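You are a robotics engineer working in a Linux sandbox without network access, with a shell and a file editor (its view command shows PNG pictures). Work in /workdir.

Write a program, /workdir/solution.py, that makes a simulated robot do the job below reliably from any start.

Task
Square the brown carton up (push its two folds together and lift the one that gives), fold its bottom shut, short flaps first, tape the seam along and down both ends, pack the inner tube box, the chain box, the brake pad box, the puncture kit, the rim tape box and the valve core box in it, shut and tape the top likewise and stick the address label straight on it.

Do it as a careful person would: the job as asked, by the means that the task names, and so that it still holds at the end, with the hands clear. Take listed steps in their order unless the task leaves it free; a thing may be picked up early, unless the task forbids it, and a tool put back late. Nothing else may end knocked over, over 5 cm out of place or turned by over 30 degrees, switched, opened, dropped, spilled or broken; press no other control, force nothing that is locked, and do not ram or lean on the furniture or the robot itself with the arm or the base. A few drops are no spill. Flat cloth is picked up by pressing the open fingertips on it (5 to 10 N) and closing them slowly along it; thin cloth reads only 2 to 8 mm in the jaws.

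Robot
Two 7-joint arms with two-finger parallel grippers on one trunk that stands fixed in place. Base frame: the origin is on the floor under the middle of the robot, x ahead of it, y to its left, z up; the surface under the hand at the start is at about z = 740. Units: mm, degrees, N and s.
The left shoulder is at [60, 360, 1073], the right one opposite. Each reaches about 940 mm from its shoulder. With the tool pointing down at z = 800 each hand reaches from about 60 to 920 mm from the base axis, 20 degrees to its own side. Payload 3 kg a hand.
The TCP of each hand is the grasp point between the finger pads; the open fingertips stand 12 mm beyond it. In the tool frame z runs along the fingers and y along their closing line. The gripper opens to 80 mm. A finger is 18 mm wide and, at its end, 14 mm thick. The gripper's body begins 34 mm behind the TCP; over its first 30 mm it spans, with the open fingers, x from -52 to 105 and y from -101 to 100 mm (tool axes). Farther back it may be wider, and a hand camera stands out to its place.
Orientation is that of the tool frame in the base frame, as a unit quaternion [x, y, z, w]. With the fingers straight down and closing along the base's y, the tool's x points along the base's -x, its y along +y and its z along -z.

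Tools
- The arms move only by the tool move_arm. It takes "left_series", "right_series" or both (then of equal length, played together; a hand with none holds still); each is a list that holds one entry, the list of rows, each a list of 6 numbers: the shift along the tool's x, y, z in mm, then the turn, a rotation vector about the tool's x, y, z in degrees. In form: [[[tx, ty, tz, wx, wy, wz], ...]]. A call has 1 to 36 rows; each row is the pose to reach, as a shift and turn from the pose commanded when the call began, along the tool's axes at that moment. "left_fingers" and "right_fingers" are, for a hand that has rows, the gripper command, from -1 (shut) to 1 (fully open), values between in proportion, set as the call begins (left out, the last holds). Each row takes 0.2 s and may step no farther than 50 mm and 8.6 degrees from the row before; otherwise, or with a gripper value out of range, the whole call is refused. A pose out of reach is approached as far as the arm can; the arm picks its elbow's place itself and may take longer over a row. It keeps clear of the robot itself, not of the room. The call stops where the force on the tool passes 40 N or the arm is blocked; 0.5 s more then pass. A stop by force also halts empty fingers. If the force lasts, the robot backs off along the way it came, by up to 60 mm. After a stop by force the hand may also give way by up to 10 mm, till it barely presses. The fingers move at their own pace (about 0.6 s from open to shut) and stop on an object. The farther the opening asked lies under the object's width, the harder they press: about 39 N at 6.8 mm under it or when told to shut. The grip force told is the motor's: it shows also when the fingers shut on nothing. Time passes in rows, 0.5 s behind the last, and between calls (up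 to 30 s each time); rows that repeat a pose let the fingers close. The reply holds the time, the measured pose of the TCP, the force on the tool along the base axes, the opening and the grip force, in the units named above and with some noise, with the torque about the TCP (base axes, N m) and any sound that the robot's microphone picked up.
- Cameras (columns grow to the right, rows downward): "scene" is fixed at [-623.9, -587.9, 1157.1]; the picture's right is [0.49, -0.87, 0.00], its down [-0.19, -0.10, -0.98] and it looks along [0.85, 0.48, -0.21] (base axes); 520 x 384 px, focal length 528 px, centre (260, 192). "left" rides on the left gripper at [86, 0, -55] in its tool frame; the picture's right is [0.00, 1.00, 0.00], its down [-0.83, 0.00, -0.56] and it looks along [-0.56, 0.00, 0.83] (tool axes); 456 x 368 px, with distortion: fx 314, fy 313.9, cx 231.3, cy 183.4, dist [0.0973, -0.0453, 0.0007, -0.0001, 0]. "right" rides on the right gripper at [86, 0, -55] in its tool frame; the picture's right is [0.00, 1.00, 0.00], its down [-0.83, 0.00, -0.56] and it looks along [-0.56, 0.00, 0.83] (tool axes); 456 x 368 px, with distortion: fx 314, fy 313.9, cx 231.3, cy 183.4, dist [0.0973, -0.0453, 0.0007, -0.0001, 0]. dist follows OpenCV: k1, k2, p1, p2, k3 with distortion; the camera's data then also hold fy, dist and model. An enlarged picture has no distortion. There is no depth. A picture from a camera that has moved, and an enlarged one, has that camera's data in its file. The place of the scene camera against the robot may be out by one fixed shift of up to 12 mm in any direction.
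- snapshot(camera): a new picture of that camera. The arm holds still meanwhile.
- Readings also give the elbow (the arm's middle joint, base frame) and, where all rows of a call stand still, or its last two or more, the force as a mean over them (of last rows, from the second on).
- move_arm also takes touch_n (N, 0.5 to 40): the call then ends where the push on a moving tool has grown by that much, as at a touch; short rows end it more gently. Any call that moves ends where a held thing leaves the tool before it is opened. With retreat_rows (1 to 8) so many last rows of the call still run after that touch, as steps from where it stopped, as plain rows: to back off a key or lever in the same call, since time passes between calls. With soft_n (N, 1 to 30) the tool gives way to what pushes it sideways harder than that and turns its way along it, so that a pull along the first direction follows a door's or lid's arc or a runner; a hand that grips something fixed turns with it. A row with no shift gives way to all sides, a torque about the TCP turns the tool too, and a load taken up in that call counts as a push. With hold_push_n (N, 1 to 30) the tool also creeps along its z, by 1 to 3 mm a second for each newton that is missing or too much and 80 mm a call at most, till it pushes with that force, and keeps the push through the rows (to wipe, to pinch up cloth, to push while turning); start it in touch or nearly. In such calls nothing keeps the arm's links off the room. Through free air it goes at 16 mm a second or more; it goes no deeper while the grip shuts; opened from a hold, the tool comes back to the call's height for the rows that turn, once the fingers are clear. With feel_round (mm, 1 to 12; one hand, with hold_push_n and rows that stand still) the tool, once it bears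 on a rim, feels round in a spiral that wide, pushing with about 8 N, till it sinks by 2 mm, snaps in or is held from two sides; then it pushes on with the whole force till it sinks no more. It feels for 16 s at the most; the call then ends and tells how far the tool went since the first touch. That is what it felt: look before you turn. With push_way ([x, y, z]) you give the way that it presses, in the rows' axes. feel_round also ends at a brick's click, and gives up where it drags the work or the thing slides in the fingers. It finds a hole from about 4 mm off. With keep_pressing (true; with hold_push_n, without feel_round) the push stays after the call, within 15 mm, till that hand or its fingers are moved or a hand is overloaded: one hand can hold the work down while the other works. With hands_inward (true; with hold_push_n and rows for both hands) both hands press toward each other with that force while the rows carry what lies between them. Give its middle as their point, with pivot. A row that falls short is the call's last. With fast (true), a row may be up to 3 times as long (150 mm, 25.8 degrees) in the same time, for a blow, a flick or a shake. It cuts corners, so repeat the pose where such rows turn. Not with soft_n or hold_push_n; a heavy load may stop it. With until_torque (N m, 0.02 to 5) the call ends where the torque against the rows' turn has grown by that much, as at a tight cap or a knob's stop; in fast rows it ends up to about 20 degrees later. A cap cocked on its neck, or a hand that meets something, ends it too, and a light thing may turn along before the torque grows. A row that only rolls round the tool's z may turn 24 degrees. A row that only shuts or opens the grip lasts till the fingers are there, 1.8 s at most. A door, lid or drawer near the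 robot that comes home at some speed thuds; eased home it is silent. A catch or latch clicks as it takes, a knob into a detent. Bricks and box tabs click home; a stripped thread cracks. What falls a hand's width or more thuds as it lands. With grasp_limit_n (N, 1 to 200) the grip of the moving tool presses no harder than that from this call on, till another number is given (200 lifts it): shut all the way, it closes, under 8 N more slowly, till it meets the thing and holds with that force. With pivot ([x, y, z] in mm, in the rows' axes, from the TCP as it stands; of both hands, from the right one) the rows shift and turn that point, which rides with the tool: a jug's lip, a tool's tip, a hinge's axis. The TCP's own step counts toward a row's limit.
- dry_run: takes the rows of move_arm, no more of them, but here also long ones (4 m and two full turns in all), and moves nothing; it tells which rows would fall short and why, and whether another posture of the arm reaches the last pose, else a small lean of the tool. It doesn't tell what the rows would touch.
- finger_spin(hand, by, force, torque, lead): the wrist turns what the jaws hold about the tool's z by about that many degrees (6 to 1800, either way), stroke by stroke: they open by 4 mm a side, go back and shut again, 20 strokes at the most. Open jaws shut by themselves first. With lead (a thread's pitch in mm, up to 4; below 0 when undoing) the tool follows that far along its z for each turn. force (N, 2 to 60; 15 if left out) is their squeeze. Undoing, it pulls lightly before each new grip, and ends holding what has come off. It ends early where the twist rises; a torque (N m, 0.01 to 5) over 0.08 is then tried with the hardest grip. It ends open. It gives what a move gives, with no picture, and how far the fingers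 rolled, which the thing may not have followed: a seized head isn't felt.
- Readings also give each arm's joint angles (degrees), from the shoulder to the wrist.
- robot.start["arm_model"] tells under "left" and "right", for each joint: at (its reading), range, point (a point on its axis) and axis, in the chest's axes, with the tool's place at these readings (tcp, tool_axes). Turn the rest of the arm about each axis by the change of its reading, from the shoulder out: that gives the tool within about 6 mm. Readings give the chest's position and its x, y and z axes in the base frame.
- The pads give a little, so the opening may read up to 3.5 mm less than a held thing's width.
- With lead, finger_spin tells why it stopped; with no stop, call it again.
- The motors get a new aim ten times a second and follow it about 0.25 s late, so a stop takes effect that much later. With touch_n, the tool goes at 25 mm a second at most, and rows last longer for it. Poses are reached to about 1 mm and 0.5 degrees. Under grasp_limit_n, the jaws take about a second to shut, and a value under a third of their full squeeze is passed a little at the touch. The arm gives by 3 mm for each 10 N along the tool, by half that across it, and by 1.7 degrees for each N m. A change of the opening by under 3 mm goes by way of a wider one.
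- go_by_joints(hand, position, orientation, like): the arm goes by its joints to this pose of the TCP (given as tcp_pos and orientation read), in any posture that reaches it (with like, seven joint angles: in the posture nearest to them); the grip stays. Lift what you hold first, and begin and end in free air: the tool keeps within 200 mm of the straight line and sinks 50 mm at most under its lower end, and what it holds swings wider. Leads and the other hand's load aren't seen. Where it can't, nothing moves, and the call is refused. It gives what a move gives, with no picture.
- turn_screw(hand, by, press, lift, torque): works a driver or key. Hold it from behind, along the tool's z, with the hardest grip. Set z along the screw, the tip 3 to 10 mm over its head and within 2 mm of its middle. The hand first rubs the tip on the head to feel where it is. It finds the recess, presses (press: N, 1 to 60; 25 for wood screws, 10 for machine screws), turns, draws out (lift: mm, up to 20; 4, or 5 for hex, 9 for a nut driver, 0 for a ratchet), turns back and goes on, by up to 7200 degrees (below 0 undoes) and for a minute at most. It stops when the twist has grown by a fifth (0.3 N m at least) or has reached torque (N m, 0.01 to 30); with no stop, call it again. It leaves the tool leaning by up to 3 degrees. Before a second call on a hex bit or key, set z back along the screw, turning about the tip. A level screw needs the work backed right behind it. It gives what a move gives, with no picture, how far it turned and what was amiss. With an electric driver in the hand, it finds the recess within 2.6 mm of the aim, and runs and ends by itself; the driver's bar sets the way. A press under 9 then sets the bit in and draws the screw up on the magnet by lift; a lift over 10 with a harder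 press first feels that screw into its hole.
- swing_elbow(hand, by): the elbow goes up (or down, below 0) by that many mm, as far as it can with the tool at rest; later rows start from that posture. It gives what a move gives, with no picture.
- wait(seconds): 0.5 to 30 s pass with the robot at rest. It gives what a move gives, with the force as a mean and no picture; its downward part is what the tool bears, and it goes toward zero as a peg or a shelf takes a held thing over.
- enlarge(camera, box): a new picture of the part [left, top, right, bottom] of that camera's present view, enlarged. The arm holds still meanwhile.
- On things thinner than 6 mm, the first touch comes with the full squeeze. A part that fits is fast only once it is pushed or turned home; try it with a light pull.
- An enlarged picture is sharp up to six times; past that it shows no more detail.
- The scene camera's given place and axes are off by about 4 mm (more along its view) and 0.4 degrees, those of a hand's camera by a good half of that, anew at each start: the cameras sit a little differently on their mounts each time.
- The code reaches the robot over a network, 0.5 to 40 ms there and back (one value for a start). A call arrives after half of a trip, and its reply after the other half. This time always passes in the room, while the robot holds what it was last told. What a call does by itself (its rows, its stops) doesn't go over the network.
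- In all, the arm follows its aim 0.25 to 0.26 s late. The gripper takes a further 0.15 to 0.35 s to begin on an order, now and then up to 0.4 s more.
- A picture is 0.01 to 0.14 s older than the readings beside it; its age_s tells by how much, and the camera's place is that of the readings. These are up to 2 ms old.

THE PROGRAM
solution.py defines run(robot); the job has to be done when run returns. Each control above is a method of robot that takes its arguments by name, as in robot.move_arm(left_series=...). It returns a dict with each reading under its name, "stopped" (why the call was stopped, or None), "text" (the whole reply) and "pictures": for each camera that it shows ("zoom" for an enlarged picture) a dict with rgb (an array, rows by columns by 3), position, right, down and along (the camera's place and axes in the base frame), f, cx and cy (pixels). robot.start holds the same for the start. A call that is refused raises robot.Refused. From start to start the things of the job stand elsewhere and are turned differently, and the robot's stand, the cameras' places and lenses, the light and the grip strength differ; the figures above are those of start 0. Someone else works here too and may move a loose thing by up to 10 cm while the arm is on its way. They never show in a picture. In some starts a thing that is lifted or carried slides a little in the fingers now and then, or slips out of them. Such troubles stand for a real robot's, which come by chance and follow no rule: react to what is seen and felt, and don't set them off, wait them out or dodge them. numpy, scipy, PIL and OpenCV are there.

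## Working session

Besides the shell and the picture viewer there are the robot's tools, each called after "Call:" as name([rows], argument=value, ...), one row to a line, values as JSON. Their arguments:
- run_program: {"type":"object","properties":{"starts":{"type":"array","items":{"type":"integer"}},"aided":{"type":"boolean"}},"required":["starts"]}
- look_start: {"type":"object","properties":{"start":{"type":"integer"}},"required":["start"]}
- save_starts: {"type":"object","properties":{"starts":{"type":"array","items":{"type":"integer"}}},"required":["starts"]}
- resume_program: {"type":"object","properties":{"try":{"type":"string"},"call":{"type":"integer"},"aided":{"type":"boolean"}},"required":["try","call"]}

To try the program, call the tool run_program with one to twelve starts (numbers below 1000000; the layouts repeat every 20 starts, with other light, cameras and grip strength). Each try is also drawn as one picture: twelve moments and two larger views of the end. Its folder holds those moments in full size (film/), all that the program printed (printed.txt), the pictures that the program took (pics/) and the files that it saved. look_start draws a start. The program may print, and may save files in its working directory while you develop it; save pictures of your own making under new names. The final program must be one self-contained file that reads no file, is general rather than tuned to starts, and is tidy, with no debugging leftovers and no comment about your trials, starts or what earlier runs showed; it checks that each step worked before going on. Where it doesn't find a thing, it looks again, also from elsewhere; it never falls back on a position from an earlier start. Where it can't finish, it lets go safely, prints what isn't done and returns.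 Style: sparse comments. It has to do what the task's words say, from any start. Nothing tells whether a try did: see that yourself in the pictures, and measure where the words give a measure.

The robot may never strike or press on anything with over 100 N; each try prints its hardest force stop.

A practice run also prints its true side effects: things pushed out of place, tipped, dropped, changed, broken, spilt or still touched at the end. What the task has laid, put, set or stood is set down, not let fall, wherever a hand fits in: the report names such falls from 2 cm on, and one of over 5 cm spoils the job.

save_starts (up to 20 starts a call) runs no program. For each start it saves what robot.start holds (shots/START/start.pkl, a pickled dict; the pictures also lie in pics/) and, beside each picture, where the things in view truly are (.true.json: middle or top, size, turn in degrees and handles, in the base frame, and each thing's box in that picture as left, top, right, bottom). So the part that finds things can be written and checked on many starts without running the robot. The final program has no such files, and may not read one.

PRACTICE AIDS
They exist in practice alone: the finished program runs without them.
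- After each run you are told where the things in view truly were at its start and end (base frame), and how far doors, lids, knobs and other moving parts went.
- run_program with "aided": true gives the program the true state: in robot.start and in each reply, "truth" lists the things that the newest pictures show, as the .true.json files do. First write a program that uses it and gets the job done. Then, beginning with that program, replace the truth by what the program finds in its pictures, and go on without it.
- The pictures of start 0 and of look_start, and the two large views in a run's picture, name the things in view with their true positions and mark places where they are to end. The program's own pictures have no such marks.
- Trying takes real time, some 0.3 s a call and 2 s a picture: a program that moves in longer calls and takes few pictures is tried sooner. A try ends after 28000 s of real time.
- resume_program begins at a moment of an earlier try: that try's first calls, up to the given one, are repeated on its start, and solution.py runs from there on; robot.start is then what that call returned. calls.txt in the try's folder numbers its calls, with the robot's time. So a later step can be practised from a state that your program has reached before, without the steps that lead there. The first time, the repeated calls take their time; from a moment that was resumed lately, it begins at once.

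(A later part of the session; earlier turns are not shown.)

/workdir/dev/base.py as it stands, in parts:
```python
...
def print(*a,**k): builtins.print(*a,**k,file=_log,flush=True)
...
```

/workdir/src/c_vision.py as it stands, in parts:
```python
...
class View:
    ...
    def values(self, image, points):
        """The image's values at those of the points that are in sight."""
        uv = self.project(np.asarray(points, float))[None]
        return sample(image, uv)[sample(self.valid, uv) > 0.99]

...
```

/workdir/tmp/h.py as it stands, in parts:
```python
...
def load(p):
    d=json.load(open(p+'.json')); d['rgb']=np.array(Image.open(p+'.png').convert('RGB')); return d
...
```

```bash
cd /workdir; cat dev/base.py; cat dev/sq.py
```

```text
import numpy as np, cv2, json
from scipy.spatial.transform import Rotation as Rot
np.set_printoptions(precision=1, suppress=True, linewidth=160)
A=lambda *v: np.array(v,float)
X,Y,Z=np.eye(3)
def unit(v):
    v=np.asarray(v,float); return v/np.linalg.norm(v)
def rot(axis,deg): return Rot.from_rotvec(unit(axis)*np.radians(deg)).as_matrix()
def frame(z,x):
    z=unit(z); x=unit(x-z*np.dot(x,z)); return np.column_stack([x,np.cross(z,x),z])
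DOWN=frame(-Z,-X)
def angle(R): return np.degrees(Rot.from_matrix(R).magnitude())
class Abort(Exception): pass
class Bot:
    def __init__(s,robot):
        s.r=robot; s.cmd={}; s.take(robot.start)
        for h in('left','right'): s.cmd[h]=s.pose(h)
    def take(s,rep):
        if 'left_tcp_pos' in rep: s.last=rep
        if rep.get('truth'): s.truth=rep['truth']
        return rep
    def pose(s,h): return A(*s.last[h+'_tcp_pos']),Rot.from_quat(s.last[h+'_orientation']).as_matrix()
    def force(s,h): return A(*s.last[h+'_ft_force'])
    def gap(s,h): return s.last[h+'_finger_gap']
    def show(s,tag='',hs=('left','right')):
        for h in hs:
            p,R=s.pose(h); print(tag,h,p,'z',np.round(R[:,2],2).tolist(),'F',s.force(h),'T',s.last[h+'_torque'],'gap',s.gap(h),s.last[h+'_grasp_force'],'q',np.round(s.last[h+'_joint angles']).astype(int).tolist(),'|',s.last.get('stopped'))
    def move(s,left=None,right=None,lf=None,rf=None,step=40,turn=7.5,hold=0,**kw):
        W={h:(w if isinstance(w,list) else [w]) for h,w in(('left',left),('right',right)) if w is not None}
        for h,f in (('left',lf),('right',rf)):
            if f is not None and h not in W: W[h]=[s.cmd[h]]
        n=max(len(w) for w in W.values())
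        for h in W: W[h]=[s.cmd[h]]+W[h]+[W[h][-1]]*(n-len(W[h]))
        P={h:[] for h in W}
        for i in range(n):
            k=max(1,int(np.ceil(max(max(np.linalg.norm(w[i+1][0]-w[i][0])/step,angle(w[i][1].T@w[i+1][1])/turn) for w in W.values())-1e-6)))
            for h,w in W.items():
                rv=Rot.from_matrix(w[i][1].T@w[i+1][1]).as_rotvec()
                for j in range(1,k+1):
                    P[h].append((w[i][0]+(w[i+1][0]-w[i][0])*j/k,w[i][1]@Rot.from_rotvec(rv*j/k).as_matrix()))
        for h in P: P[h]+=[P[h][-1]]*hold
        N=len(next(iter(P.values())))
        i=0
        while i<N:
            m=36
            for h in P:
                for j,(p,R) in enumerate(P[h][i:i+36]):
                    if angle(s.cmd[h][1].T@R)>170: m=min(m,max(j,1));break
            args=dict(kw)
            for h,f in(('left',lf),('right',rf)):
                if h not in P: continue
                p0,R0=s.cmd[h]
                args[h+'_series']=[[[float(v) for v in np.r_[R0.T@(p-p0),Rot.from_matrix(R0.T@R).as_rotvec(degrees=True)]] for p,R in P[h][i:i+m]]]
                if f is not None: args[h+'_fingers']=float(np.clip(f/40-1,-1,1))
            rep=s.take(s.r.move_arm(**args))
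            for h in P:
                s.cmd[h]=P[h][min(i+m,N)-1]
                p,R=s.pose(h)
                if rep['stopped'] or np.linalg.norm(p-s.cmd[h][0])>12 or angle(R.T@s.cmd[h][1])>5 or 'hold_push_n' in kw or 'soft_n' in kw:
                    F=R.T@s.force(h)
                    if not rep['stopped']: print('SHORT',h,p-s.cmd[h][0],angle(R.T@s.cmd[h][1]),np.round(s.last[h+'_joint angles']))
                    s.cmd[h]=(p-R@(F*A(.15,.15,.3))*(np.linalg.norm(F)>2),R)
            if rep['stopped']:
                print('STOP',rep['stopped'][:90])
                if 'touch_n' not in kw and not getattr(s,'lax',0): s.show(); tr(s,name='stop'); raise Abort
                return rep
            i+=m
        return rep
    def snap(s,cam,name=None,box=None):
        rep=s.r.enlarge(camera=cam,box=box) if box else s.r.snapshot(camera=cam)
        s.take(rep)
        pic=rep['pictures']['zoom' if box else cam]
        if name: cv2.imwrite(name+'.png',np.ascontiguousarray(pic['rgb'][:,:,::-1])); json.dump({k:(np.asarray(v).tolist()) for k,v in pic.items() if k!='rgb'},open(name+'.json','w'))
        return pic
CAMP=A(86,0,-55); CAMA=unit(A(-.5614,0,.8275))
def campose(eye,target,down):
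    al=unit(target-eye); d=unit(down-al*np.dot(down,al)); r=np.cross(d,al)
    C=np.column_stack([r,d,al]); Ct=np.column_stack([Y,np.cross(CAMA,Y),CAMA])
    R=C@Ct.T
    return eye-R@CAMP,R
def tr(b,*keys,cam='scene',name=None):
    b.snap(cam,name)
    o=[]
    for t in b.truth:
        n=t['name']
        if n=='brown carton': o.append('C%s y%s t%s'%(t['centre'],t['yaw'],t['tilt']))
        elif 'now' in t: o.append('%s=%g'%(''.join(w[0] for w in n.split()[2:]),t['now']))
        elif any(k in n for k in keys): o.append('%s%s y%s t%s'%(n,t.get('centre'),t.get('yaw'),t.get('tilt')))
    print('   ',' '.join(sorted(o)))
def FF(b,tag=''):
    print(tag,'L',b.pose('left')[0],b.force('left'),'R',b.pose('right')[0],b.force('right'))
def tip(p,R): return (A(*p)-12*R[:,2],R)
def mul(a,b): return a[0]+a[1]@b[0],a[1]@b[1]
def inv(a): return -a[1].T@a[0],a[1].T
def gunR(travel,lean):
    a=-Z*np.cos(np.radians(lean))-travel*np.sin(np.radians(lean)); b=-travel*np.cos(np.radians(lean))+Z*np.sin(np.radians(lean))
    return np.column_stack([a,b,np.cross(a,b)])
def gun_grip(al=22):
    z=A(np.sin(np.radians(al)),0,-np.cos(np.radians(al)))
    return (A(-194,31.5,1),frame(z,X))
sind=lambda a: np.sin(np.radians(a)); cosd=lambda a: np.cos(np.radians(a))
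def lean(out,t):
    return frame(-Z*cosd(t)-out*sind(t),out*cosd(t)-Z*sind(t))
def touch(p,R,at): return (p-R@A(*at),R)
import builtins
_log=open('log.txt','w')
def print(*a,**k): builtins.print(*a,**k,file=_log,flush=True)
def rest(R,pts,p,n):
    q=np.array(pts,float)@R.T; m=q.mean(0)
    return p-m+n*(m@n-(q@n).min()),R
def tip_pts(y0,y1): return [(x,y,12) for x in(-9,9) for y in(y0,y1)]
def square(b,F,over=134):
    def L(th,ph,hy,pre=0,dz=0):
        t=np.clip(th-ph-48,0,70)
        return mul(F,touch(A(-15,hy+220*cosd(ph)+3.5*sind(min(th,90))-pre,2.5+220*sind(ph)+dz),lean(Y,t),(-9,0,12)))
    def R(th,ph,hy,pre=0,dz=0):
        return mul(F,touch(A(-20,hy-150*cosd(th-ph)+pre,4.6+150*sind(th-ph)+dz),rot(X,10+ph)@DOWN,(0,-20,12)))
    b.move(left=L(2,0,-110,-6,110),right=R(2,0,-110,-6,110),lf=40,rf=40)
    b.move(left=L(2,0,-110,-6,8),right=R(2,0,-110,-6,8),step=20)
    b.move(left=L(2,0,-110,-6),right=R(2,0,-110,-6),step=4,hold=2)
    b.move(left=L(2,0,-110,7),right=R(2,0,-110,7),step=2,hold=2)
    def S(th): return th,np.interp(th,[35,60,80,100,130,160],[0,17,28,35,42,40]),np.interp(th,[0,40,100,130],[-110,-135,-190,-210]),np.interp(th,[8,20,60,90],[7,3.5,2,1])
    for ths in ((4,6,8,11,14,17,20,25,30,35),range(40,101,5),list(range(105,over,5))+[over]):
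        b.move(left=[L(*S(t)) for t in ths],right=[R(*S(t)) for t in ths],step=10,hold=2); FF(b,ths[-1]); tr(b,name='a%d'%ths[-1])
    P=[(140,34,-210,1),(130,28,-212,1),(120,21,-214,1),(110,14,-216,1),(101,8,-218,1)]
    b.move(left=[L(*p) for p in P],right=[R(*p) for p in P],step=10,hold=2); FF(b); tr(b,name='b')
    b.move(left=L(92,5,-220,-8),right=R(92,5,-220,-12,8),step=4)
    b.move(left=L(92,5,-220,-12,100),right=R(92,5,-220,-70,50)); tr(b,name='d')
def turn1(b,C,goal):
    w0=-35
    def H(s,pre,dz=0): return touch(A(0,s*(113.5-pre),38+dz),rot(Y,w0)@lean(s*Y,50),(-9,0,12))
    def both(Ts,pre,dz=0,**kw):
        return b.move(left=[mul(T,H(1,pre,dz)) for T in Ts],right=[mul(T,H(-1,pre,dz)) for T in Ts],**kw)
    both([C],-55,70,lf=50,rf=50); both([C],-50); pre=2
    for k in range(4):
        both([C],pre,step=8,hold=3); f=(b.force('left')-b.force('right'))@C[1][:,1]/2
        if f>11: break
        pre+=(13-f)/3.2
    FF(b,'sq'); tr(b,name='t0')
    end=(goal[0]+A(0,0,126.5),goal[1]@rot(Y,90))
    P0=mul(C,(A(0,0,38),np.eye(3)))[0]; P1=mul(end,(A(0,0,38),np.eye(3)))[0]
    Ts=[(C[0]+70*Z,C[1])]
    for k in np.linspace(0,1,13)[1:]:
        R=C[1]@Rot.from_rotvec(k*Rot.from_matrix(C[1].T@end[1]).as_rotvec()).as_matrix()
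        p=P0+(P1-P0)*k; p[2]=P0[2]+70
        Ts.append((p-R@A(0,0,38),R))
    both(Ts,pre,step=25); FF(b,'turned'); tr(b,name='t1')
    both([(end[0]+6*Z,end[1])],pre,step=20); both([end],pre,step=3,hold=2); FF(b,'down')
    both([end],-15,step=6)
    b.move(left=(b.cmd['left'][0]+A(0,30,130),b.cmd['left'][1]),right=(b.cmd['right'][0]+A(0,-30,130),b.cmd['right'][1])); tr(b,name='t2')
    b.show()
def up(q,d): return q[0]+d*Z,q[1]
def longs(b,C,rim,tops=(20,40,60,90)):
    def H(s,al,r=45,off=0):
        n=s*Y*cosd(al)+Z*sind(al); d=-s*Y*sind(al)+Z*cosd(al)
        return mul(C,rest(lean(s*Y,25),tip_pts(-30,30),A(0,s*75,rim)+r*d+(3.5+off)*n,n))
    b.move(left=H(1,0,150,30),right=H(-1,0,150,30),lf=60,rf=60)
    b.move(left=H(1,0,45,20),right=H(-1,0,45,20)); tr(b,name='l0')
    a0=0
    for top in tops:
        al=list(range(a0,top,10))+[top]; a0=top
        b.move(left=[H(1,a) for a in al],right=[H(-1,a) for a in al],step=8,hold=4); FF(b,top); tr(b,name='l%d'%top)
    return H
def shortH(C,rim):
    def H(s,al,r=None,off=0):
        if r is None: r=np.interp(al,[110,150],[42,33])
        n=s*Y*cosd(al)+Z*sind(al); d=-s*Y*sind(al)+Z*cosd(al)
        return mul(C,rest(rot(X,-15*s)@DOWN,tip_pts(-s*40,-s*54),A(0,s*110,rim)+r*d+(1+off)*n,n))
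    return H
GT=(A(-182,31.5,2),gun_grip(10)[1])
def holdpose(C,rim,x,dz): return mul(C,touch(A(x,0,rim+3.5+dz),DOWN,(0,0,12)))
def pickgun(b,G):
    p,R=mul(G,GT); R0=rot(X,-8)@R
    go(b,'right',(p+100*Z,R0),like=[0,16,8,160,-24,5,-148])
    b.move(right=(p,R0),step=15,rf=50); b.move(rf=0,hold=5); b.show(hs=['right'])
    b.move(right=(p+300*Z,R0),step=15,hold=2); tr(b,'gun')
    return (GT[0],G[1].T@R0)
def holdflaps(b,C,rim,x,a0=44):
    r=(75+3.5*cosd(a0)-40)/sind(a0)
    b.move(left=holdpose(C,rim,x,80),lf=80)
    for al in (a0,54,65,77,90):
        y=75-r*sind(al)+3.5*cosd(al); h=r*cosd(al)+3.5*sind(al)-3.5
        b.move(left=holdpose(C,rim,x,h-1.5*(al>a0)),lf=2*y); FF(b,al); tr(b,name='h%d'%al)
    for dz in (-4,-6):
        b.move(left=holdpose(C,rim,x,dz),hold=2); FF(b,dz); tr(b,name='h')
def longH(C,rim):
    def H(s,al,r=45,off=0):
        n=s*Y*cosd(al)+Z*sind(al); d=-s*Y*sind(al)+Z*cosd(al)
        return mul(C,rest(lean(s*Y,25),tip_pts(-30,30),A(0,s*75,rim)+r*d+(3.5+off)*n,n))
    return H
GT=(A(-184,33,2),frame(-Z,-X))
def holdpose(C,rim,x,dz): return mul(C,touch(A(x,0,rim+3.5+dz),lean(X,0),(0,0,12)))
def pickgun(b,G):
    p,R=mul(G,GT); R0=rot(G[1][:,0],-8)@R
    b.move(right=(p+100*Z,R0),rf=50)
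    b.move(right=(p,R0),step=15); b.move(rf=0,hold=5); b.show(hs=['right'])
    b.move(right=(p+60*Z,R0),step=15,hold=2); tr(b,'gun'); b.show(hs=['right'])
    b.move(right=(p+300*Z,R0))
def yawto(b,C,D,z):
    G=(A(0,-76.75,z),lean(X,0))
    b.move(left=up(mul(C,G),60),lf=40)
    b.move(left=mul(C,G),step=20); b.move(lf=0,hold=4)
    rv=Rot.from_matrix(C[1].T@D[1]).as_rotvec()
    Ts=[(C[0]+(D[0]-C[0])*k+1*Z,C[1]@Rot.from_rotvec(rv*k).as_matrix()) for k in np.linspace(0,1,10)]
    b.move(left=[mul(T,G) for T in Ts]+[mul(D,G)],hold=2); b.move(lf=40,hold=3); tr(b,name='y')
    b.move(left=up(mul(D,G),70))
def sync(b):
    for h in('left','right'):
        p,R=b.pose(h); F=R.T@b.force(h); b.cmd[h]=(p-R@(F*A(.15,.15,.3))*(np.linalg.norm(F)>6),R)
def az(a): return A(cosd(a),sind(a),0)
def between(C,D,k): return C[0]+(D[0]-C[0])*k,C[1]@Rot.from_rotvec(k*Rot.from_matrix(C[1].T@D[1]).as_rotvec()).as_matrix()
def endH(C,s,h,t,pre):
    e=-9 if t<90 else 9
    return mul(C,touch(A(s*(113.5-pre),0,h-e),lean(s*X,t),(e,0,12)))
def clamp(b,C,h,t,want=12):
    b.move(left=up(endH(C,1,h,t,-25),90),right=up(endH(C,-1,h,t,-25),90),lf=50,rf=50)
    b.move(left=endH(C,1,h,t,-20),right=endH(C,-1,h,t,-20)); pre=2
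    for k in range(4):
        b.move(left=endH(C,1,h,t,pre),right=endH(C,-1,h,t,pre),step=8,hold=2); f=(b.force('left')-b.force('right'))@C[1][:,0]/2
        if f>want-1: break
        pre+=(want+1-f)/3.2
    FF(b,'clamp'); return pre
def yaw2(b,C,D,h):
    pre=clamp(b,C,h,20)
    Ts=[up(between(C,D,k),4) for k in np.linspace(0,1,8)]+[D]
    b.move(left=[endH(T,1,h,20,pre) for T in Ts],right=[endH(T,-1,h,20,pre) for T in Ts],step=20,hold=1); FF(b)
    b.move(left=endH(D,1,h,20,-25),right=endH(D,-1,h,20,-25),step=10); tr(b)
def flip(b,C,goal,h=112):
    pre=clamp(b,C,h,68); b.show()
    p0=C[0]+h*Z; p1=goal+(179-h)*Z; L=[];R=[]
    def add(p,w,t,pr=pre):
        Rw=C[1]@rot(X,w); T=(p-Rw@(h*Z),Rw); L.append(endH(T,1,h,t,pr)); R.append(endH(T,-1,h,t,pr))
    for k in np.linspace(0,1,25):
        p=p0+(p1-p0)*k; p[2]=C[0][2]+190; add(p,180*k,np.interp(k,[0,.3,.7,1],[68,90,90,115]))
    b.move(left=L[:13],right=R[:13],turn=6); b.show(); tr(b,name='f1')
    b.move(left=L[13:],right=R[13:],turn=6); b.show(); tr(b,name='f2'); L=[];R=[]
    add(p1+6*Z,180,115); b.move(left=L[-1],right=R[-1],step=20); add(p1-Z,180,115); b.move(left=L[-1],right=R[-1],step=3,hold=1); b.show()
    add(p1,180,115,-25); b.move(left=L[-1],right=R[-1],step=8); tr(b,name='f3')
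    b.move(left=[up(L[-1],160),(goal+A(0,220,300),DOWN)],right=[up(R[-1],160),(goal+A(0,-220,300),DOWN)]); b.show()
def putgun(b,G):
    p,R=mul(G,GT); R0=rot(G[1][:,0],-8)@R
    b.move(right=(p+300*Z,R0)); b.move(right=(p+25*Z,R0),step=30)
    b.move(right=(p-8*Z,R0),step=5,touch_n=6); b.move(rf=55,hold=3); b.move(right=up(b.cmd['right'],150)); tr(b,'gun',cam='right')
SIDE={'long':(Y,75,101,76),'short':(X,110,97,72)}
def splay(b,C,kind,top):
    ax,hw,rim,L=SIDE[kind]
    def H(s,a,off=0,dz=0):
        o=s*ax; n=-o*cosd(a)+Z*sind(a); d=o*sind(a)+Z*cosd(a)
        return up(mul(C,rest(lean(o,15),tip_pts(-27,27),o*hw+rim*Z+(L-20)*d+off*n,n)),dz)
    b.move(left=H(1,0,12,70),right=H(-1,0,12,70),lf=26,rf=26)
    b.move(left=H(1,0,12),right=H(-1,0,12),step=25)
    for al in (range(0,61,10),list(range(70,top,10))+[top]):
        b.move(left=[H(1,a) for a in al],right=[H(-1,a) for a in al],step=12,hold=2); FF(b,al[-1]); tr(b,name=kind+'%d'%al[-1])
    al=range(top,40,-15)
    b.move(left=[H(1,a) for a in al]+[H(1,45,0,90)],right=[H(-1,a) for a in al]+[H(-1,45,0,90)],step=25); tr(b,name=kind+'z')
def run_home(b,C):
    b.move(left=(C[0]+A(0,230,320),DOWN),right=(C[0]+A(0,-230,320),DOWN))
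GOODS={'puncture kit':((75,40,22),(-52,-32,8),18,8,-4,24),'rim tape box':((50,50,24),(-56,36,8),22,16,18,-12),
 'valve core box':((50,34,24),(49,39,8),20,16,18,-12),'brake pad box':((78,36,30),(50,-31,8),18,8,2,25),
 'inner tube box':((115,50,42),(0,0,8),0,8,8,0),'chain box':((95,55,28),(0,0,50),0,4,4,0)}
def pack(b,C,name,xy,yaw,dep=12):
    (L,W,H),(x,y,z0),r,p,p0,off=GOODS[name]
    Rb=min((rot(Z,yaw+s*90) for s in(1,-1)),key=lambda R:angle(R.T@C[1]))
    G=touch(A(0,off,H/2-dep),lean(Y,-p0),(0,0,12)); P=mul((A(*xy,740+H/2),Rb),G)
    b.move(left=[(A(*P[0][:2],980),P[1])],lf=min(W+22,80)); b.move(left=P,step=30); b.move(lf=0,hold=4); g=b.gap('left')
    Rp=rot(Y,-r*np.sign(x))@lean(Y,-p)@G[1].T
    zc=z0+(np.abs(Rp[2])@A(W,L,H))/2
    Q=mul(mul(C,(A(x,y,zc),Rp)),G)
    b.move(left=[(A(*P[0][:2],980),P[1]),(A(*Q[0][:2],980),Q[1]),up(Q,28)],step=30); tr(b,name[:4],name='p_'+name[:4])
    b.move(left=up(Q,-3),step=3,touch_n=3); print(name,'gap',g,'above',b.pose('left')[0][2]-Q[0][2],b.force('left')); b.snap('left','h_'+name[:4]); 
    z1=[t['centre'] for t in b.truth if t['name']==name]
    b.move(lf=W+8,hold=3); b.move(left=(A(*b.cmd['left'][0][:2],980),Q[1]),step=30); b.snap('left','q_'+name[:4])
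    for t in b.truth:
        if t['name']==name: print('  ',z1,t['centre'],C[1].T@(A(*t['centre'])-C[0]),t['yaw'],t['tilt'])
        if t['name']=='brown carton inside': print('  ',t)
def shorts(b,C,rim,a0,top=160):
    def H(s,al,off=0,dz=0):
        o=s*X; n=o*cosd(al)+Z*sind(al); d=-o*sind(al)+Z*cosd(al); h=o*110+rim*Z
        R=frame(-Z*cosd(15)-o*sind(15),Y)
        if al<0: q=touch(h+72*d+(1+off)*n,R,(0,-s*58,-10))
        else: q=rest(R,tip_pts(-s*40,-s*54),h+np.interp(al,[0,30,110,150],[50,42,42,33])*d+(1+off)*n,n)
        return up(mul(C,q),dz)
    def out(q,s,d): return q[0]+s*d*C[1][:,0],q[1]
    b.move(left=out(H(1,a0,0,90),1,18),right=out(H(-1,a0,0,90),-1,18),lf=80,rf=80)
    b.move(left=out(H(1,a0),1,18),right=out(H(-1,a0),-1,18),step=25)
    for al in (range(a0,0,8),list(range(5,top,10))+[top]):
        if len(al): b.move(left=[H(1,a) for a in al],right=[H(-1,a) for a in al],step=10,hold=2); FF(b,al[-1]); tr(b,name='s%d'%al[-1])
    al=range(top,69,-15)
    b.move(left=[H(1,a) for a in al]+[H(1,70,0,120)],right=[H(-1,a) for a in al]+[H(-1,70,0,120)],step=20); tr(b,name='sz')
def longs(b,C,rim,a0):
    def H(s,al,off=0,dz=0):
        o=s*Y; n=o*cosd(al)+Z*sind(al); d=-o*sind(al)+Z*cosd(al); h=o*75+rim*Z; R=lean(o,25)
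        if al<-25: q=touch(h+76*d+(3.5+off)*n,R,(-9,0,-10))
        else: q=rest(R,tip_pts(-30,30),h+np.interp(al,[-25,10],[54,45])*d+(3.5+off)*n,n)
        return up(mul(C,q),dz)
    def out(q,s,d): return q[0]+s*d*C[1][:,1],q[1]
    b.move(left=out(H(1,a0,0,90),1,18),right=out(H(-1,a0,0,90),-1,18),lf=60,rf=60)
    b.move(left=out(H(1,a0),1,18),right=out(H(-1,a0),-1,18),step=25)
    for al in (range(a0,0,8),range(0,91,10)):
        if len(al): b.move(left=[H(1,a) for a in al],right=[H(-1,a) for a in al],step=10,hold=2); FF(b,al[-1]); tr(b,name='l%d'%al[-1])
    b.move(left=H(1,90,-3.5),right=H(-1,90,-3.5),hold=2); FF(b); tr(b)
    b.move(left=[H(1,a) for a in(70,50,30)]+[H(1,30,20,80)],right=[H(-1,a) for a in(70,50,30)]+[H(-1,30,20,80)],step=15); tr(b,name='lz')
def tape(b,D,rim):
    def Gp(x,z,ln): return mul(mul(D,(A(x,0,rim+z),gunR(-X,ln))),GT)
    def F(): return D[1].T@(b.force('right')+4.2*Z)
    def rep(tag):
        g=mul(inv(D),mul(b.pose('right'),inv(GT))); print(tag,g[0]-rim*Z,'F',F(),'T %.2f'%(D[1].T@A(*b.last['right_torque']))[1],'L',D[1].T@b.force('left'),b.gap('right'))
    b.move(right=[mul(mul(D,(A(140,-100,rim+63),gunR(-X,0))),GT),Gp(150,30,0),Gp(140,-52,0)],step=25)
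    x=132; b.move(right=Gp(x,-52,0),hold=2); rep('in')
    while F()[0]<4 and x>112:
        x-=2.5; b.move(right=Gp(x,-52,0),hold=1); rep(x)
    b.move(right=Gp(x,0,0),step=8,hold=1); rep('up')
    b.move(right=[Gp(x-9+9*cosd(a),3.5+9.5*sind(a),0) for a in range(0,91,15)],step=5,hold=1); rep('arc'); tr(b)
    z=13
    for xx in (100,88,76):
        b.move(right=Gp(xx,z,0),step=6,hold=1); rep(xx); z-=(8-F()[2])/3
    b.move(left=up(b.cmd['left'],60)); tr(b)
    HP=lambda dz: mul(D,rest(lean(Y,45),tip_pts(-30,30),A(20,58,rim+3.5+dz),Z))
    b.move(left=[mul(D,(A(-40,110,rim+83),lean(az(45),20))),HP(40)],lf=50); b.move(left=HP(-7),step=8,hold=1); tr(b,name='ta')
    for xx,ln in ((40,0),(0,10),(-40,25),(-80,42),(-104,56)):
        b.move(right=Gp(xx,z,ln),step=8,hold=1); rep(xx); z-=(8-F()[2])/3
    b.move(right=[Gp(x,z,56) for x,z in((-112,11),(-124,12),(-134,6),(-135,-27))],step=4,hold=1); rep('corner'); x=-135
    while F()[0]>-2.5 and x<-115:
        x+=1.5; b.move(right=Gp(x,-27,56),hold=1); rep(x)
    for z in(-21,-27,-34,-42,-50):
        b.move(right=Gp(x,z,56),step=6,hold=1); rep(z); x+=np.clip((4+F()[0])/4,-2,.7)
    b.show(hs=['right'])
    for ln in (50,44,40,36,32,28,24,20):
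        b.move(right=Gp(x,-50,ln),turn=2,hold=1); rep(ln)
        if F()[0]<-7: x+=(5+F()[0])/1.6
    b.move(right=Gp(-160,-50,20),step=5,hold=1); rep('out')
    b.move(right=Gp(-160,83,20),step=15,hold=1); rep('up'); tr(b,name='tb')
    b.move(left=up(b.cmd['left'],80))
def longH(C,rim):
    def H(s,al,off=0,dz=0,out=0):
        o=s*Y; n=o*cosd(al)+Z*sind(al); d=-o*sind(al)+Z*cosd(al); h=o*75+rim*Z; R=lean(o,28)
        if al<-28: q=touch(h+76*d+(3.5+off)*n,R,(-9,0,-18))
        else: q=rest(R,tip_pts(-30,30),h+np.interp(al,[-28,10],[46,45])*d+(3.5+off)*n,n)
        return mul(C,(q[0]+dz*Z+out*o,q[1]))
    return H
def longs_top(b,C,rim=101,a0=-66):
    H=longH(C,rim)
    P=lambda dz: mul(C,rest(lean(Y,8),tip_pts(-40,40),A(0,48,100.5+dz),Z))
    b.move(left=P(70),right=H(-1,a0,0,100,30),lf=80,rf=60)
    b.move(left=P(-4),step=12,hold=1); FF(b); tr(b,name='k0')
    for h,s in(('right',-1),('left',1)):
        if s>0: b.move(left=[P(90),H(s,a0,0,100,30)],lf=60)
        b.move(**{h:H(s,a0,0,0,30)},step=25); tr(b,name='k%s0'%h)
        for al in (range(a0,-40,8),range(-40,0,8),range(0,91,10)):
            b.move(**{h:[H(s,a) for a in al]},step=10,hold=2); FF(b,al[-1]); tr(b,name='k%s%d'%(h,al[-1]+100))
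        b.move(**{h:H(s,90,-3.5)},hold=2); FF(b); tr(b)
    b.move(left=[H(1,a) for a in(70,50,30)]+[H(1,30,20,80)],right=[H(-1,a) for a in(70,50,30)]+[H(-1,30,20,80)],step=15); tr(b,name='kz')
def carry(b,C,D,rim):
    def H(T,s,pre,dz=0): return mul(T,touch(A(0,s*(78.5-pre),rim-22+dz),lean(s*Y,25),(-9,0,12)))
    b.move(left=H(C,1,-25,60),right=H(C,-1,-25,60),lf=80,rf=80); b.move(left=H(C,1,-15),right=H(C,-1,-15),step=25); pre=2
    for k in range(4):
        b.move(left=H(C,1,pre),right=H(C,-1,pre),step=8,hold=2); f=(b.force('left')-b.force('right'))@C[1][:,1]/2
        if f>11: break
        pre+=(13-f)/3.2
    FF(b,'clamp %.1f'%pre); tr(b,name='c0')
    Ts=[up(between(C,D,k),5) for k in np.linspace(0,1,8)]+[D]
    b.move(left=[H(T,1,pre) for T in Ts],right=[H(T,-1,pre) for T in Ts],step=20,hold=1); FF(b); b.show()
    b.move(left=H(D,1,-12),right=H(D,-1,-12),step=8); b.move(left=H(D,1,-12,130),right=H(D,-1,-12,130)); tr(b,name='c1')
def labR(th,ps):
    c=A(sind(th),0,cosd(th)); u=A(-cosd(th),0,sind(th))
    return frame(-cosd(ps)*u+sind(ps)*Y,sind(ps)*u+cosd(ps)*Y)
def lab(b,tag):
    b.snap('left',tag)
    print(tag,b.pose('right')[0],b.force('right'),b.gap('right'),[(t['centre'],t['size'],t['yaw'],t['tilt'],t['foot_top_z']) for t in b.truth if t['name']=='address label'])
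```

```bash
cd /workdir; sed -n '/^def run0/,$p' runs/049_start2/solution.py | head -80; cat tmp/o.py; cat dev/mk.sh; cat tmp/mont.py
```

```text
def run0(robot):
    b=Bot(robot); sync(b)
    L=(A(366,-410,815),np.eye(3)); R=labR(52,45)
    P=lambda x,z: mul(L,touch(A(x,0,z),R,(0,0,12)))
    b.move(right=(A(400,-420,1000),DOWN),rf=44)
    b.move(left=campose(A(380,-130,960),A(400,-410,830),-Y))
    go(b,'right',(P(14,3)[0]+A(-15,-20,90),R),like=[-34,8,2,161,80,56,-31])
    b.move(right=[P(-8,23),P(-4,3),P(14,3)],step=15); b.move(rf=24,hold=2); lab(b,'a0')
    for i,(x,z,g) in enumerate(((16,9,14),(19,17,8),(27,28,7),(29,31,0))):
        b.move(right=P(x,z),rf=g,hold=2); lab(b,'a%d'%(i+1))
    b.move(right=[P(28,43),P(40,73),P(60,113),P(60,220)],step=10); lab(b,'a4')
    D=(A(417.5,47,740),rot(Z,47))
    Q=lambda x,z,th: mul(D,touch(A(x+52,-36,104.5+z),labR(th,45),(0,0,12)))
    b.move(left=mul(D,campose(A(0,230,240),A(0,-30,120),-Y)))
    b.move(right=[Q(-51,170,52),Q(-51,100,52)],step=25); b.show(); lab(b,'b0')
    for i,q in enumerate(((-51,87,52),(-75,68,54),(-88,44,58),(-93,24,62))):
        b.move(right=Q(*q),step=5,hold=1); lab(b,'b%d'%(i+1))
    HP=lambda dz: mul(D,rest(lean(Y,50),tip_pts(-19,19),A(25,-25,104.5+dz),Z))
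    b.move(left=[mul(D,(A(25,80,170),lean(Y,50))),HP(15)],lf=10); b.move(left=HP(-4),step=5,hold=1); b.show(); tr(b,name='c0')
    b.move(rf=26,hold=2); tr(b,name='c1'); FF(b)
    b.move(right=mul((D[1]@A(-20,-60,2),np.eye(3)),Q(-93,24,62)),step=4); FF(b); tr(b,'label',name='c2')
    b.move(right=up(b.cmd['right'],150),left=[HP(20),mul(D,campose(A(0,150,240),A(0,-30,105),-Y))]); lab(b,'c3')
def run(robot):
    try: run0(robot)
    except Abort: print('aborted')
import sys,json,glob,os,pickle,time
sys.path.insert(0,'/workdir/tmp')
from PIL import Image
for f in sorted(glob.glob('/workdir/src/[a-y]_*.py')): exec(compile(open(f).read(),f,'exec'))
np.set_printoptions(precision=1,suppress=True,linewidth=170)
LAY=json.load(open('/workdir/tmp/lays.json'))
def loadv(p,gap=80):
    d=json.load(open(p+'.json')); d['rgb']=np.array(Image.open(p+'.png').convert('RGB'))
    R=np.column_stack([d['right'],d['down'],d['along']])@np.column_stack([Y,np.cross(CAMERA_ALONG,Y),CAMERA_ALONG]).T
    return View(d,(vec(*d['position'])-R@CAMERA_AT,R),gap)
def draw(v,parts,img=None,col=(255,0,255)):
    img=v.rgb.copy() if img is None else img
    for p in outline_points(v,parts)[3]: cv2.circle(img,(int(round(p[0])),int(round(p[1]))),1,col,-1)
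    return img
def grey3(m): return np.dstack([(np.clip(m,0,1)*255).astype(np.uint8)]*3)
def sheet(ims,cols,scale=1,out='/workdir/tmp/m.png'):
    ims=[cv2.resize(i,None,fx=scale,fy=scale,interpolation=cv2.INTER_AREA if scale<1 else cv2.INTER_LINEAR) for i in ims]
    ims+=[ims[0]*0]*(-len(ims)%cols)
    Image.fromarray(np.vstack([np.hstack(ims[i:i+cols]) for i in range(0,len(ims),cols)])).save(out)
SURV={i:(f'/workdir/runs/051_start{i}/' if i else '/workdir/runs/050_start0/') for i in (0,1,2,3,4,6,7,8,9,10)}
OVER={**{i:f'/workdir/runs/052_start{i}/' for i in (5,*range(11,20))},**SURV}
def flat_true(i):
    t=LAY[str(i)]['brown carton inside']; return vec(*(vec(*t['top'])+45*heading(t['yaw']+90))[:2],t['yaw']+90)
#!/bin/bash
cd /workdir; cat dev/base.py dev/vis.py dev/kin.py "$@" | sed 's/^def run(robot)/def run0(robot)/' > solution.py
cat >> solution.py <<'Q'
def run(robot):
    try: run0(robot)
    except Abort: print('aborted')
Q
import sys
from PIL import Image, ImageDraw
def mont(files,out,cols=3,scale=1,labels=None):
    ims=[Image.open(f).convert('RGB') if isinstance(f,str) else f for f in files]
    ims=[i.resize((int(i.width*scale),int(i.height*scale)),Image.LANCZOS) for i in ims]
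    w=max(i.width for i in ims);h=max(i.height for i in ims)
    rows=(len(ims)+cols-1)//cols
    M=Image.new('RGB',(w*cols,h*rows))
    d=ImageDraw.Draw(M)
    for k,i in enumerate(ims):
        M.paste(i,((k%cols)*w,(k//cols)*h))
        t=labels[k] if labels else (files[k].split('/')[-1] if isinstance(files[k],str) else str(k))
        d.rectangle([(k%cols)*w,(k//cols)*h,(k%cols)*w+6*len(t)+4,(k//cols)*h+12],fill=(0,0,0))
        d.text(((k%cols)*w+2,(k//cols)*h),t,fill=(255,255,0))
    M.save(out)
if __name__=='__main__':
    mont(sys.argv[4:],sys.argv[1],int(sys.argv[2]),float(sys.argv[3]))
```

View /workdir/start0/pics/000_scene.png

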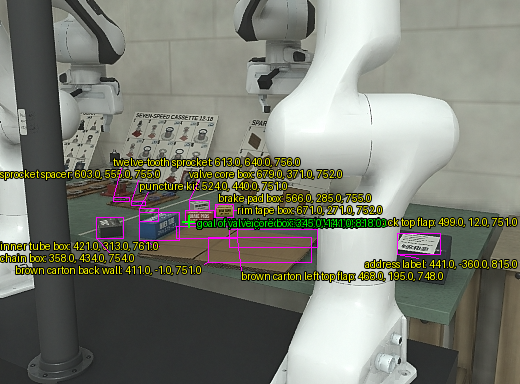

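```bash
cd /workdir; cat tmp/plot.py; python3 - <<'E'
import json
L=json.load(open('tmp/lays.json'))
for k,v in L['0'].items(): print(k,v)
E
```

```text
import json,numpy as np,cv2
L=json.load(open('/workdir/tmp/lays.json'))
S=.27
def px(p): return (int((620-p[1])*S),int((1020-p[0])*S))
def rect(im,c,yaw,l,w,col,th=-1):
    a=np.radians(yaw); u=np.array([np.cos(a),np.sin(a)]); v=np.array([-u[1],u[0]])
    P=np.array([px(np.array(c[:2])+u*l/2*s+v*w/2*t) for s,t in((1,1),(1,-1),(-1,-1),(-1,1))])
    cv2.fillPoly(im,[P],col) if th<0 else cv2.polylines(im,[P],True,col,th)
G={'inner tube box':(115,50,(200,80,0)),'chain box':(95,55,(0,0,0)),'brake pad box':(78,36,(0,0,220)),'puncture kit':(75,40,(0,160,0)),'rim tape box':(50,50,(0,220,220)),'valve core box':(50,34,(200,200,200))}
def draw(i):
    T=L[str(i)]; im=np.full((int(900*S),int(1240*S),3),255,np.uint8)
    for x in range(200,1001,100): cv2.line(im,px((x,620)),px((x,-620)),(235,235,235))
    for y in range(-600,601,100): cv2.line(im,px((120,y)),px((1020,y)),(235,235,235) if y else (180,180,180))
    t=T['brown carton inside']; a=np.radians(t['yaw']+90); u=np.array([np.cos(a),np.sin(a)]); v=np.array([-u[1],u[0]])
    c=np.array(t['top'][:2])+45*u; rect(im,c-75*v,t['yaw']+90,253,370,(110,160,200))
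    for n,(l,w,col) in G.items(): rect(im,T[n]['centre'],T[n]['yaw'],l,w,col)
    g=T['red tape gun']; rect(im,g['centre'],g['yaw'],g['size'][0],g['size'][1],(0,0,255),1)
    g=T['address label']; rect(im,g['centre'],g['yaw']+90,114,76,(0,0,0),1); a=np.radians(g['yaw']+90); rect(im,np.array(g['centre'][:2])+26*np.array([np.cos(a),np.sin(a)]),g['yaw'],120,118,(90,90,90),1)
    if 'leaflet' in T: g=T['leaflet']; rect(im,g['centre'],g['yaw'],420,193,(150,0,150),1)
    if 'spacer rest' in T or 'sprocket spacer' in T:
        pass
    cv2.putText(im,str(i),(3,14),0,.5,(0,0,0)); return im
if __name__=='__main__':
    I=[draw(i) for i in range(20)]
    cv2.imwrite('/workdir/tmp/m.png',np.vstack([np.hstack(I[r*4:r*4+4]) for r in range(5)]))
    print(L['2']['red tape gun'])
brown carton {'name': 'brown carton', 'centre': [389.0, 147.0, 742.0], 'size': [220.0, 101.0, 4.0], 'yaw': -82.0, 'tilt': 0, 'foot_top_z': [740.0, 743.0]}
inner tube box {'name': 'inner tube box', 'centre': [421.0, 313.0, 761.0], 'size': [115.0, 50.0, 42.0], 'yaw': 8.0, 'tilt': 0, 'foot_top_z': [740.0, 782.0]}
brown carton inside {'name': 'brown carton inside', 'top': [345.0, 141.0, 818.0], 'size': [208.0, 138.0], 'yaw': -82.0}
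chain box {'name': 'chain box', 'centre': [358.0, 434.0, 754.0], 'size': [95.0, 55.0, 28.0], 'yaw': 53.0, 'tilt': 0, 'foot_top_z': [740.0, 768.0]}
brake pad box {'name': 'brake pad box', 'centre': [566.0, 285.0, 755.0], 'size': [78.0, 36.0, 30.0], 'yaw': 120.0, 'tilt': 0, 'foot_top_z': [740.0, 770.0]}
puncture kit {'name': 'puncture kit', 'centre': [524.0, 440.0, 751.0], 'size': [75.0, 40.0, 22.0], 'yaw': -152.0, 'tilt': 0, 'foot_top_z': [740.0, 762.0]}
rim tape box {'name': 'rim tape box', 'centre': [671.0, 271.0, 752.0], 'size': [50.0, 50.0, 24.0], 'yaw': 128.0, 'tilt': 0, 'foot_top_z': [740.0, 764.0]}
valve core box {'name': 'valve core box', 'centre': [679.0, 371.0, 752.0], 'size': [50.0, 34.0, 24.0], 'yaw': 153.0, 'tilt': 0, 'foot_top_z': [740.0, 764.0]}
address label {'name': 'address label', 'centre': [441.0, -360.0, 815.0], 'size': [76.0, 114.0, 0.0], 'yaw': -85.0, 'tilt': 0, 'foot_top_z': [814.0, 816.0]}
red tape gun {'name': 'red tape gun', 'centre': [495.0, -196.0, 769.0], 'size': [307.0, 125.0, 58.0], 'yaw': -3.0, 'tilt': 0, 'foot_top_z': [740.0, 798.0], 'handles': [[401.0, -209.0, 769.0]]}
label feeder {'name': 'label feeder', 'centre': [467.0, -358.0, 777.0], 'size': [120.0, 118.0, 75.0], 'yaw': -85.0, 'tilt': 0, 'foot_top_z': [740.0, 815.0]}
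brown carton left top flap {'name': 'brown carton left top flap', 'centre': [468.0, 195.0, 748.0], 'handles': [[498.0, 199.0, 748.0]], 'moves': 'turns', 'axis': [-0.15, 0.99, -0.03], 'pivot': [431.0, 189.0, 748.0], 'now': 0.0, 'shut_open': [90.0, 0.0]}
brown carton front top flap {'name': 'brown carton front top flap', 'centre': [477.0, 160.0, 742.0], 'handles': [[507.0, 165.0, 742.0]], 'moves': 'turns', 'axis': [0.15, -0.99, 0.0], 'pivot': [440.0, 155.0, 742.0], 'now': 0.0, 'shut_open': [90.0, 0.0]}
brown carton left wall {'name': 'brown carton left wall', 'centre': [384.0, 182.0, 748.0], 'moves': 'turns', 'axis': [-0.99, -0.15, 0.0], 'pivot': [395.0, 108.0, 749.0], 'now': 2.0, 'shut_open': [90.0, 0.0]}
brown carton right top flap {'name': 'brown carton right top flap', 'centre': [500.0, -23.0, 744.0], 'handles': [[530.0, -19.0, 744.0]], 'moves': 'turns', 'axis': [0.15, -0.99, 0.03], 'pivot': [463.0, -29.0, 744.0], 'now': -0.0, 'shut_open': [90.0, 0.0]}
brown carton right wall {'name': 'brown carton right wall', 'centre': [416.0, -36.0, 744.0], 'moves': 'turns', 'axis': [-0.99, -0.15, 0.0], 'pivot': [405.0, 39.0, 743.0], 'now': 2.0, 'shut_open': [90.0, 0.0]}
brown carton back top flap {'name': 'brown carton back top flap', 'centre': [499.0, 12.0, 751.0], 'handles': [[529.0, 16.0, 751.0]], 'moves': 'turns', 'axis': [-0.15, 0.99, 0.0], 'pivot': [461.0, 7.0, 751.0], 'now': 0.0, 'shut_open': [90.0, 0.0]}
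brown carton back wall {'name': 'brown carton back wall', 'centre': [411.0, -1.0, 751.0], 'moves': 'turns', 'axis': [-0.99, -0.15, 0.0], 'pivot': [427.0, -110.0, 749.0], 'now': 178.0, 'shut_open': [90.0, 0.0]}
brown carton back bottom flap {'name': 'brown carton back bottom flap', 'centre': [323.0, -14.0, 751.0], 'handles': [[299.0, -53.0, 751.0]], 'moves': 'turns', 'axis': [0.15, -0.99, 0.0], 'pivot': [361.0, -8.0, 751.0], 'now': 0.0, 'shut_open': [90.0, 0.0]}
brown carton right bottom flap {'name': 'brown carton right bottom flap', 'centre': [332.0, -48.0, 744.0], 'handles': [[299.0, -29.0, 744.0]], 'moves': 'turns', 'axis': [-0.15, 0.99, -0.03], 'pivot': [370.0, -42.0, 744.0], 'now': -0.0, 'shut_open': [90.0, 0.0]}
brown carton front bottom flap {'name': 'brown carton front bottom flap', 'centre': [302.0, 135.0, 742.0], 'handles': [[267.0, 165.0, 742.0]], 'moves': 'turns', 'axis': [-0.15, 0.99, 0.0], 'pivot': [339.0, 140.0, 742.0], 'now': 0.0, 'shut_open': [90.0, 0.0]}
brown carton left bottom flap {'name': 'brown carton left bottom flap', 'centre': [300.0, 170.0, 748.0], 'handles': [[274.0, 142.0, 749.0]], 'moves': 'turns', 'axis': [0.15, -0.99, 0.03], 'pivot': [338.0, 175.0, 748.0], 'now': 0.0, 'shut_open': [90.0, 0.0]}
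sprocket spacer {'name': 'sprocket spacer', 'centre': [603.0, 555.0, 755.0], 'size': [42.0, 40.0, 3.0], 'yaw': -90.0, 'tilt': 0, 'foot_top_z': [754.0, 757.0]}
twelve-tooth sprocket {'name': 'twelve-tooth sprocket', 'centre': [613.0, 640.0, 756.0], 'size': [50.0, 50.0, 5.0], 'yaw': -90.0, 'tilt': 1, 'foot_top_z': [754.0, 759.0]}
spacer rest {'name': 'spacer rest', 'centre': [678.0, 598.0, 747.0], 'size': [145.0, 200.0, 14.0], 'yaw': -90.0, 'tilt': 0, 'foot_top_z': [740.0, 754.0]}
leaflet {'name': 'leaflet', 'centre': [885.0, 174.0, 873.0], 'size': [420.0, 193.0, 265.0], 'yaw': -104.0, 'tilt': 0, 'foot_top_z': [740.0, 1005.0]}
```

```bash
cd /workdir; ls runs/051_start3 runs/051_start3/pics | head -60; cat tmp/t3.py; cat tmp/t5.py | head -40
```

```text
runs/051_start3:
all.json
brak.json
brak.png
brak.true
calls.txt
chai.json
chai.png
chai.true
film
film.png
flat.json
flat.png
flat.true
g0.json
g0.png
g0.true
g1.json
g1.png
g1.true
gun.json
gun.png
gun.true
inne.json
inne.png
inne.true
label.json
label.png
label.true
log.txt
oL.json
oL.png
oL.true
oM.json
oM.png
oM.true
oR.json
oR.png
oR.true
pics
printed.txt
punc.json
punc.png
punc.true
rim.json
rim.png
rim.true
solution.py
tools.json
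tools.png
tools.true
valv.json
valv.png
valv.true

runs/051_start3/pics:
000_left.json
000_left.png
000_right.json
000_right.png
exec(open('/workdir/tmp/o.py').read())
def err(p,t,per=180,off=0):
    return 'None' if p is None else '%.0f,%.0f,%.0f'%(p[0]-t['centre'][0],p[1]-t['centre'][1],wrap(p[2]-t['yaw']+off,per))
for i in map(int,sys.argv[1:]):
    d=OVER[i]; T=LAY[str(i)]; t0=time.time()
    vs=[loadv(d+n) for n in('oL','oM','oR')+(('g0',) if i in SURV else ())]
    p=find_flat(vs); ft=flat_true(i); o=[i,'flat',None if p is None else np.r_[p[:2]-ft[:2],wrap(p[2]-ft[2])]]
    g=find_gun(vs); o+=['gun',err(None if g is None else [*apply(spot(*g),(-140,48,0))[:2],g[2]],T['red tape gun'],360)]
    o+=['lab',err(find_label(vs),T['address label'],180,90)]
    l=find_leaflet(vs,ft[:2]+(290,-40)); o+=['leaf',err([*apply(spot(*l),(96,0,0))[:2],l[2]],T['leaflet'],180,90) if 'leaflet' in T and l is not None else l,'edge',find_edge(vs)]
    tk=[]
    for n in sorted(GOODS,key=lambda n:GOODS[n][1] is None):
        p=find_box(vs,n,lambda p:all(np.linalg.norm(p[:2]-q[:2])>35 for q in tk)); o.append(n[:2]+' '+err(p,T[n],90 if 'rim' in n else 180))
        if p is not None: tk.append(p)
    print(*o,'%.0fs'%(time.time()-t0),flush=True)
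exec(open('/workdir/tmp/o.py').read())
st=pickle.load(open('shots/2/start.pkl','rb')); ARM={h:Arm(st,h) for h in HANDS}
print(len(HAND_POINTS))
for h in HANDS:
    for pose in [(vec(400,0,900),DOWN),(vec(540,0,900),lean(X,28)),(vec(240,0,900),lean(-X,28)),camera_pose(vec(440,40,740),-X,14,495),camera_pose(vec(680,40,740),-X,25,495),camera_pose(vec(420,100,880),Y*(1 if h=='left' else -1),36,440)]:
        t=time.time(); q,e=ARM[h].solve([pose]); print(h,pose[0],np.round(ARM[h].split(pose)[2]),np.round(q[0]),e,round(ARM[h].strain([pose])),'%.3f'%(time.time()-t))
        _,tl,tw=ARM[h].split(pose); assert np.allclose(Rotation.from_rotvec(tl).as_matrix()@rot(Z,tw)@DOWN,pose[1],atol=1e-6)
v=loadv(OVER[2]+'oM'); print(v.axes, camera_pose(vec(560,0,740),-X,14,495), v.tool)
```

```bash
cd /workdir; python3 tmp/plot.py; python3 - <<'E'
import json
L=json.load(open('tmp/lays.json'))
import collections
print(collections.Counter(k for l in L.values() for k in l if not k.startswith('brown')))
E
```

```text
{'name': 'red tape gun', 'centre': [452.0, -254.0, 769.0], 'size': [307.0, 125.0, 58.0], 'yaw': 0.0, 'tilt': 0, 'foot_top_z': [740.0, 798.0], 'handles': [[358.0, -272.0, 769.0]]}
Counter({'inner tube box': 20, 'chain box': 20, 'brake pad box': 20, 'puncture kit': 20, 'rim tape box': 20, 'valve core box': 20, 'address label': 20, 'red tape gun': 20, 'label feeder': 17, 'sprocket spacer': 16, 'spacer rest': 12, 'twelve-tooth sprocket': 11, 'leaflet': 10, 'black lockring': 4})
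```

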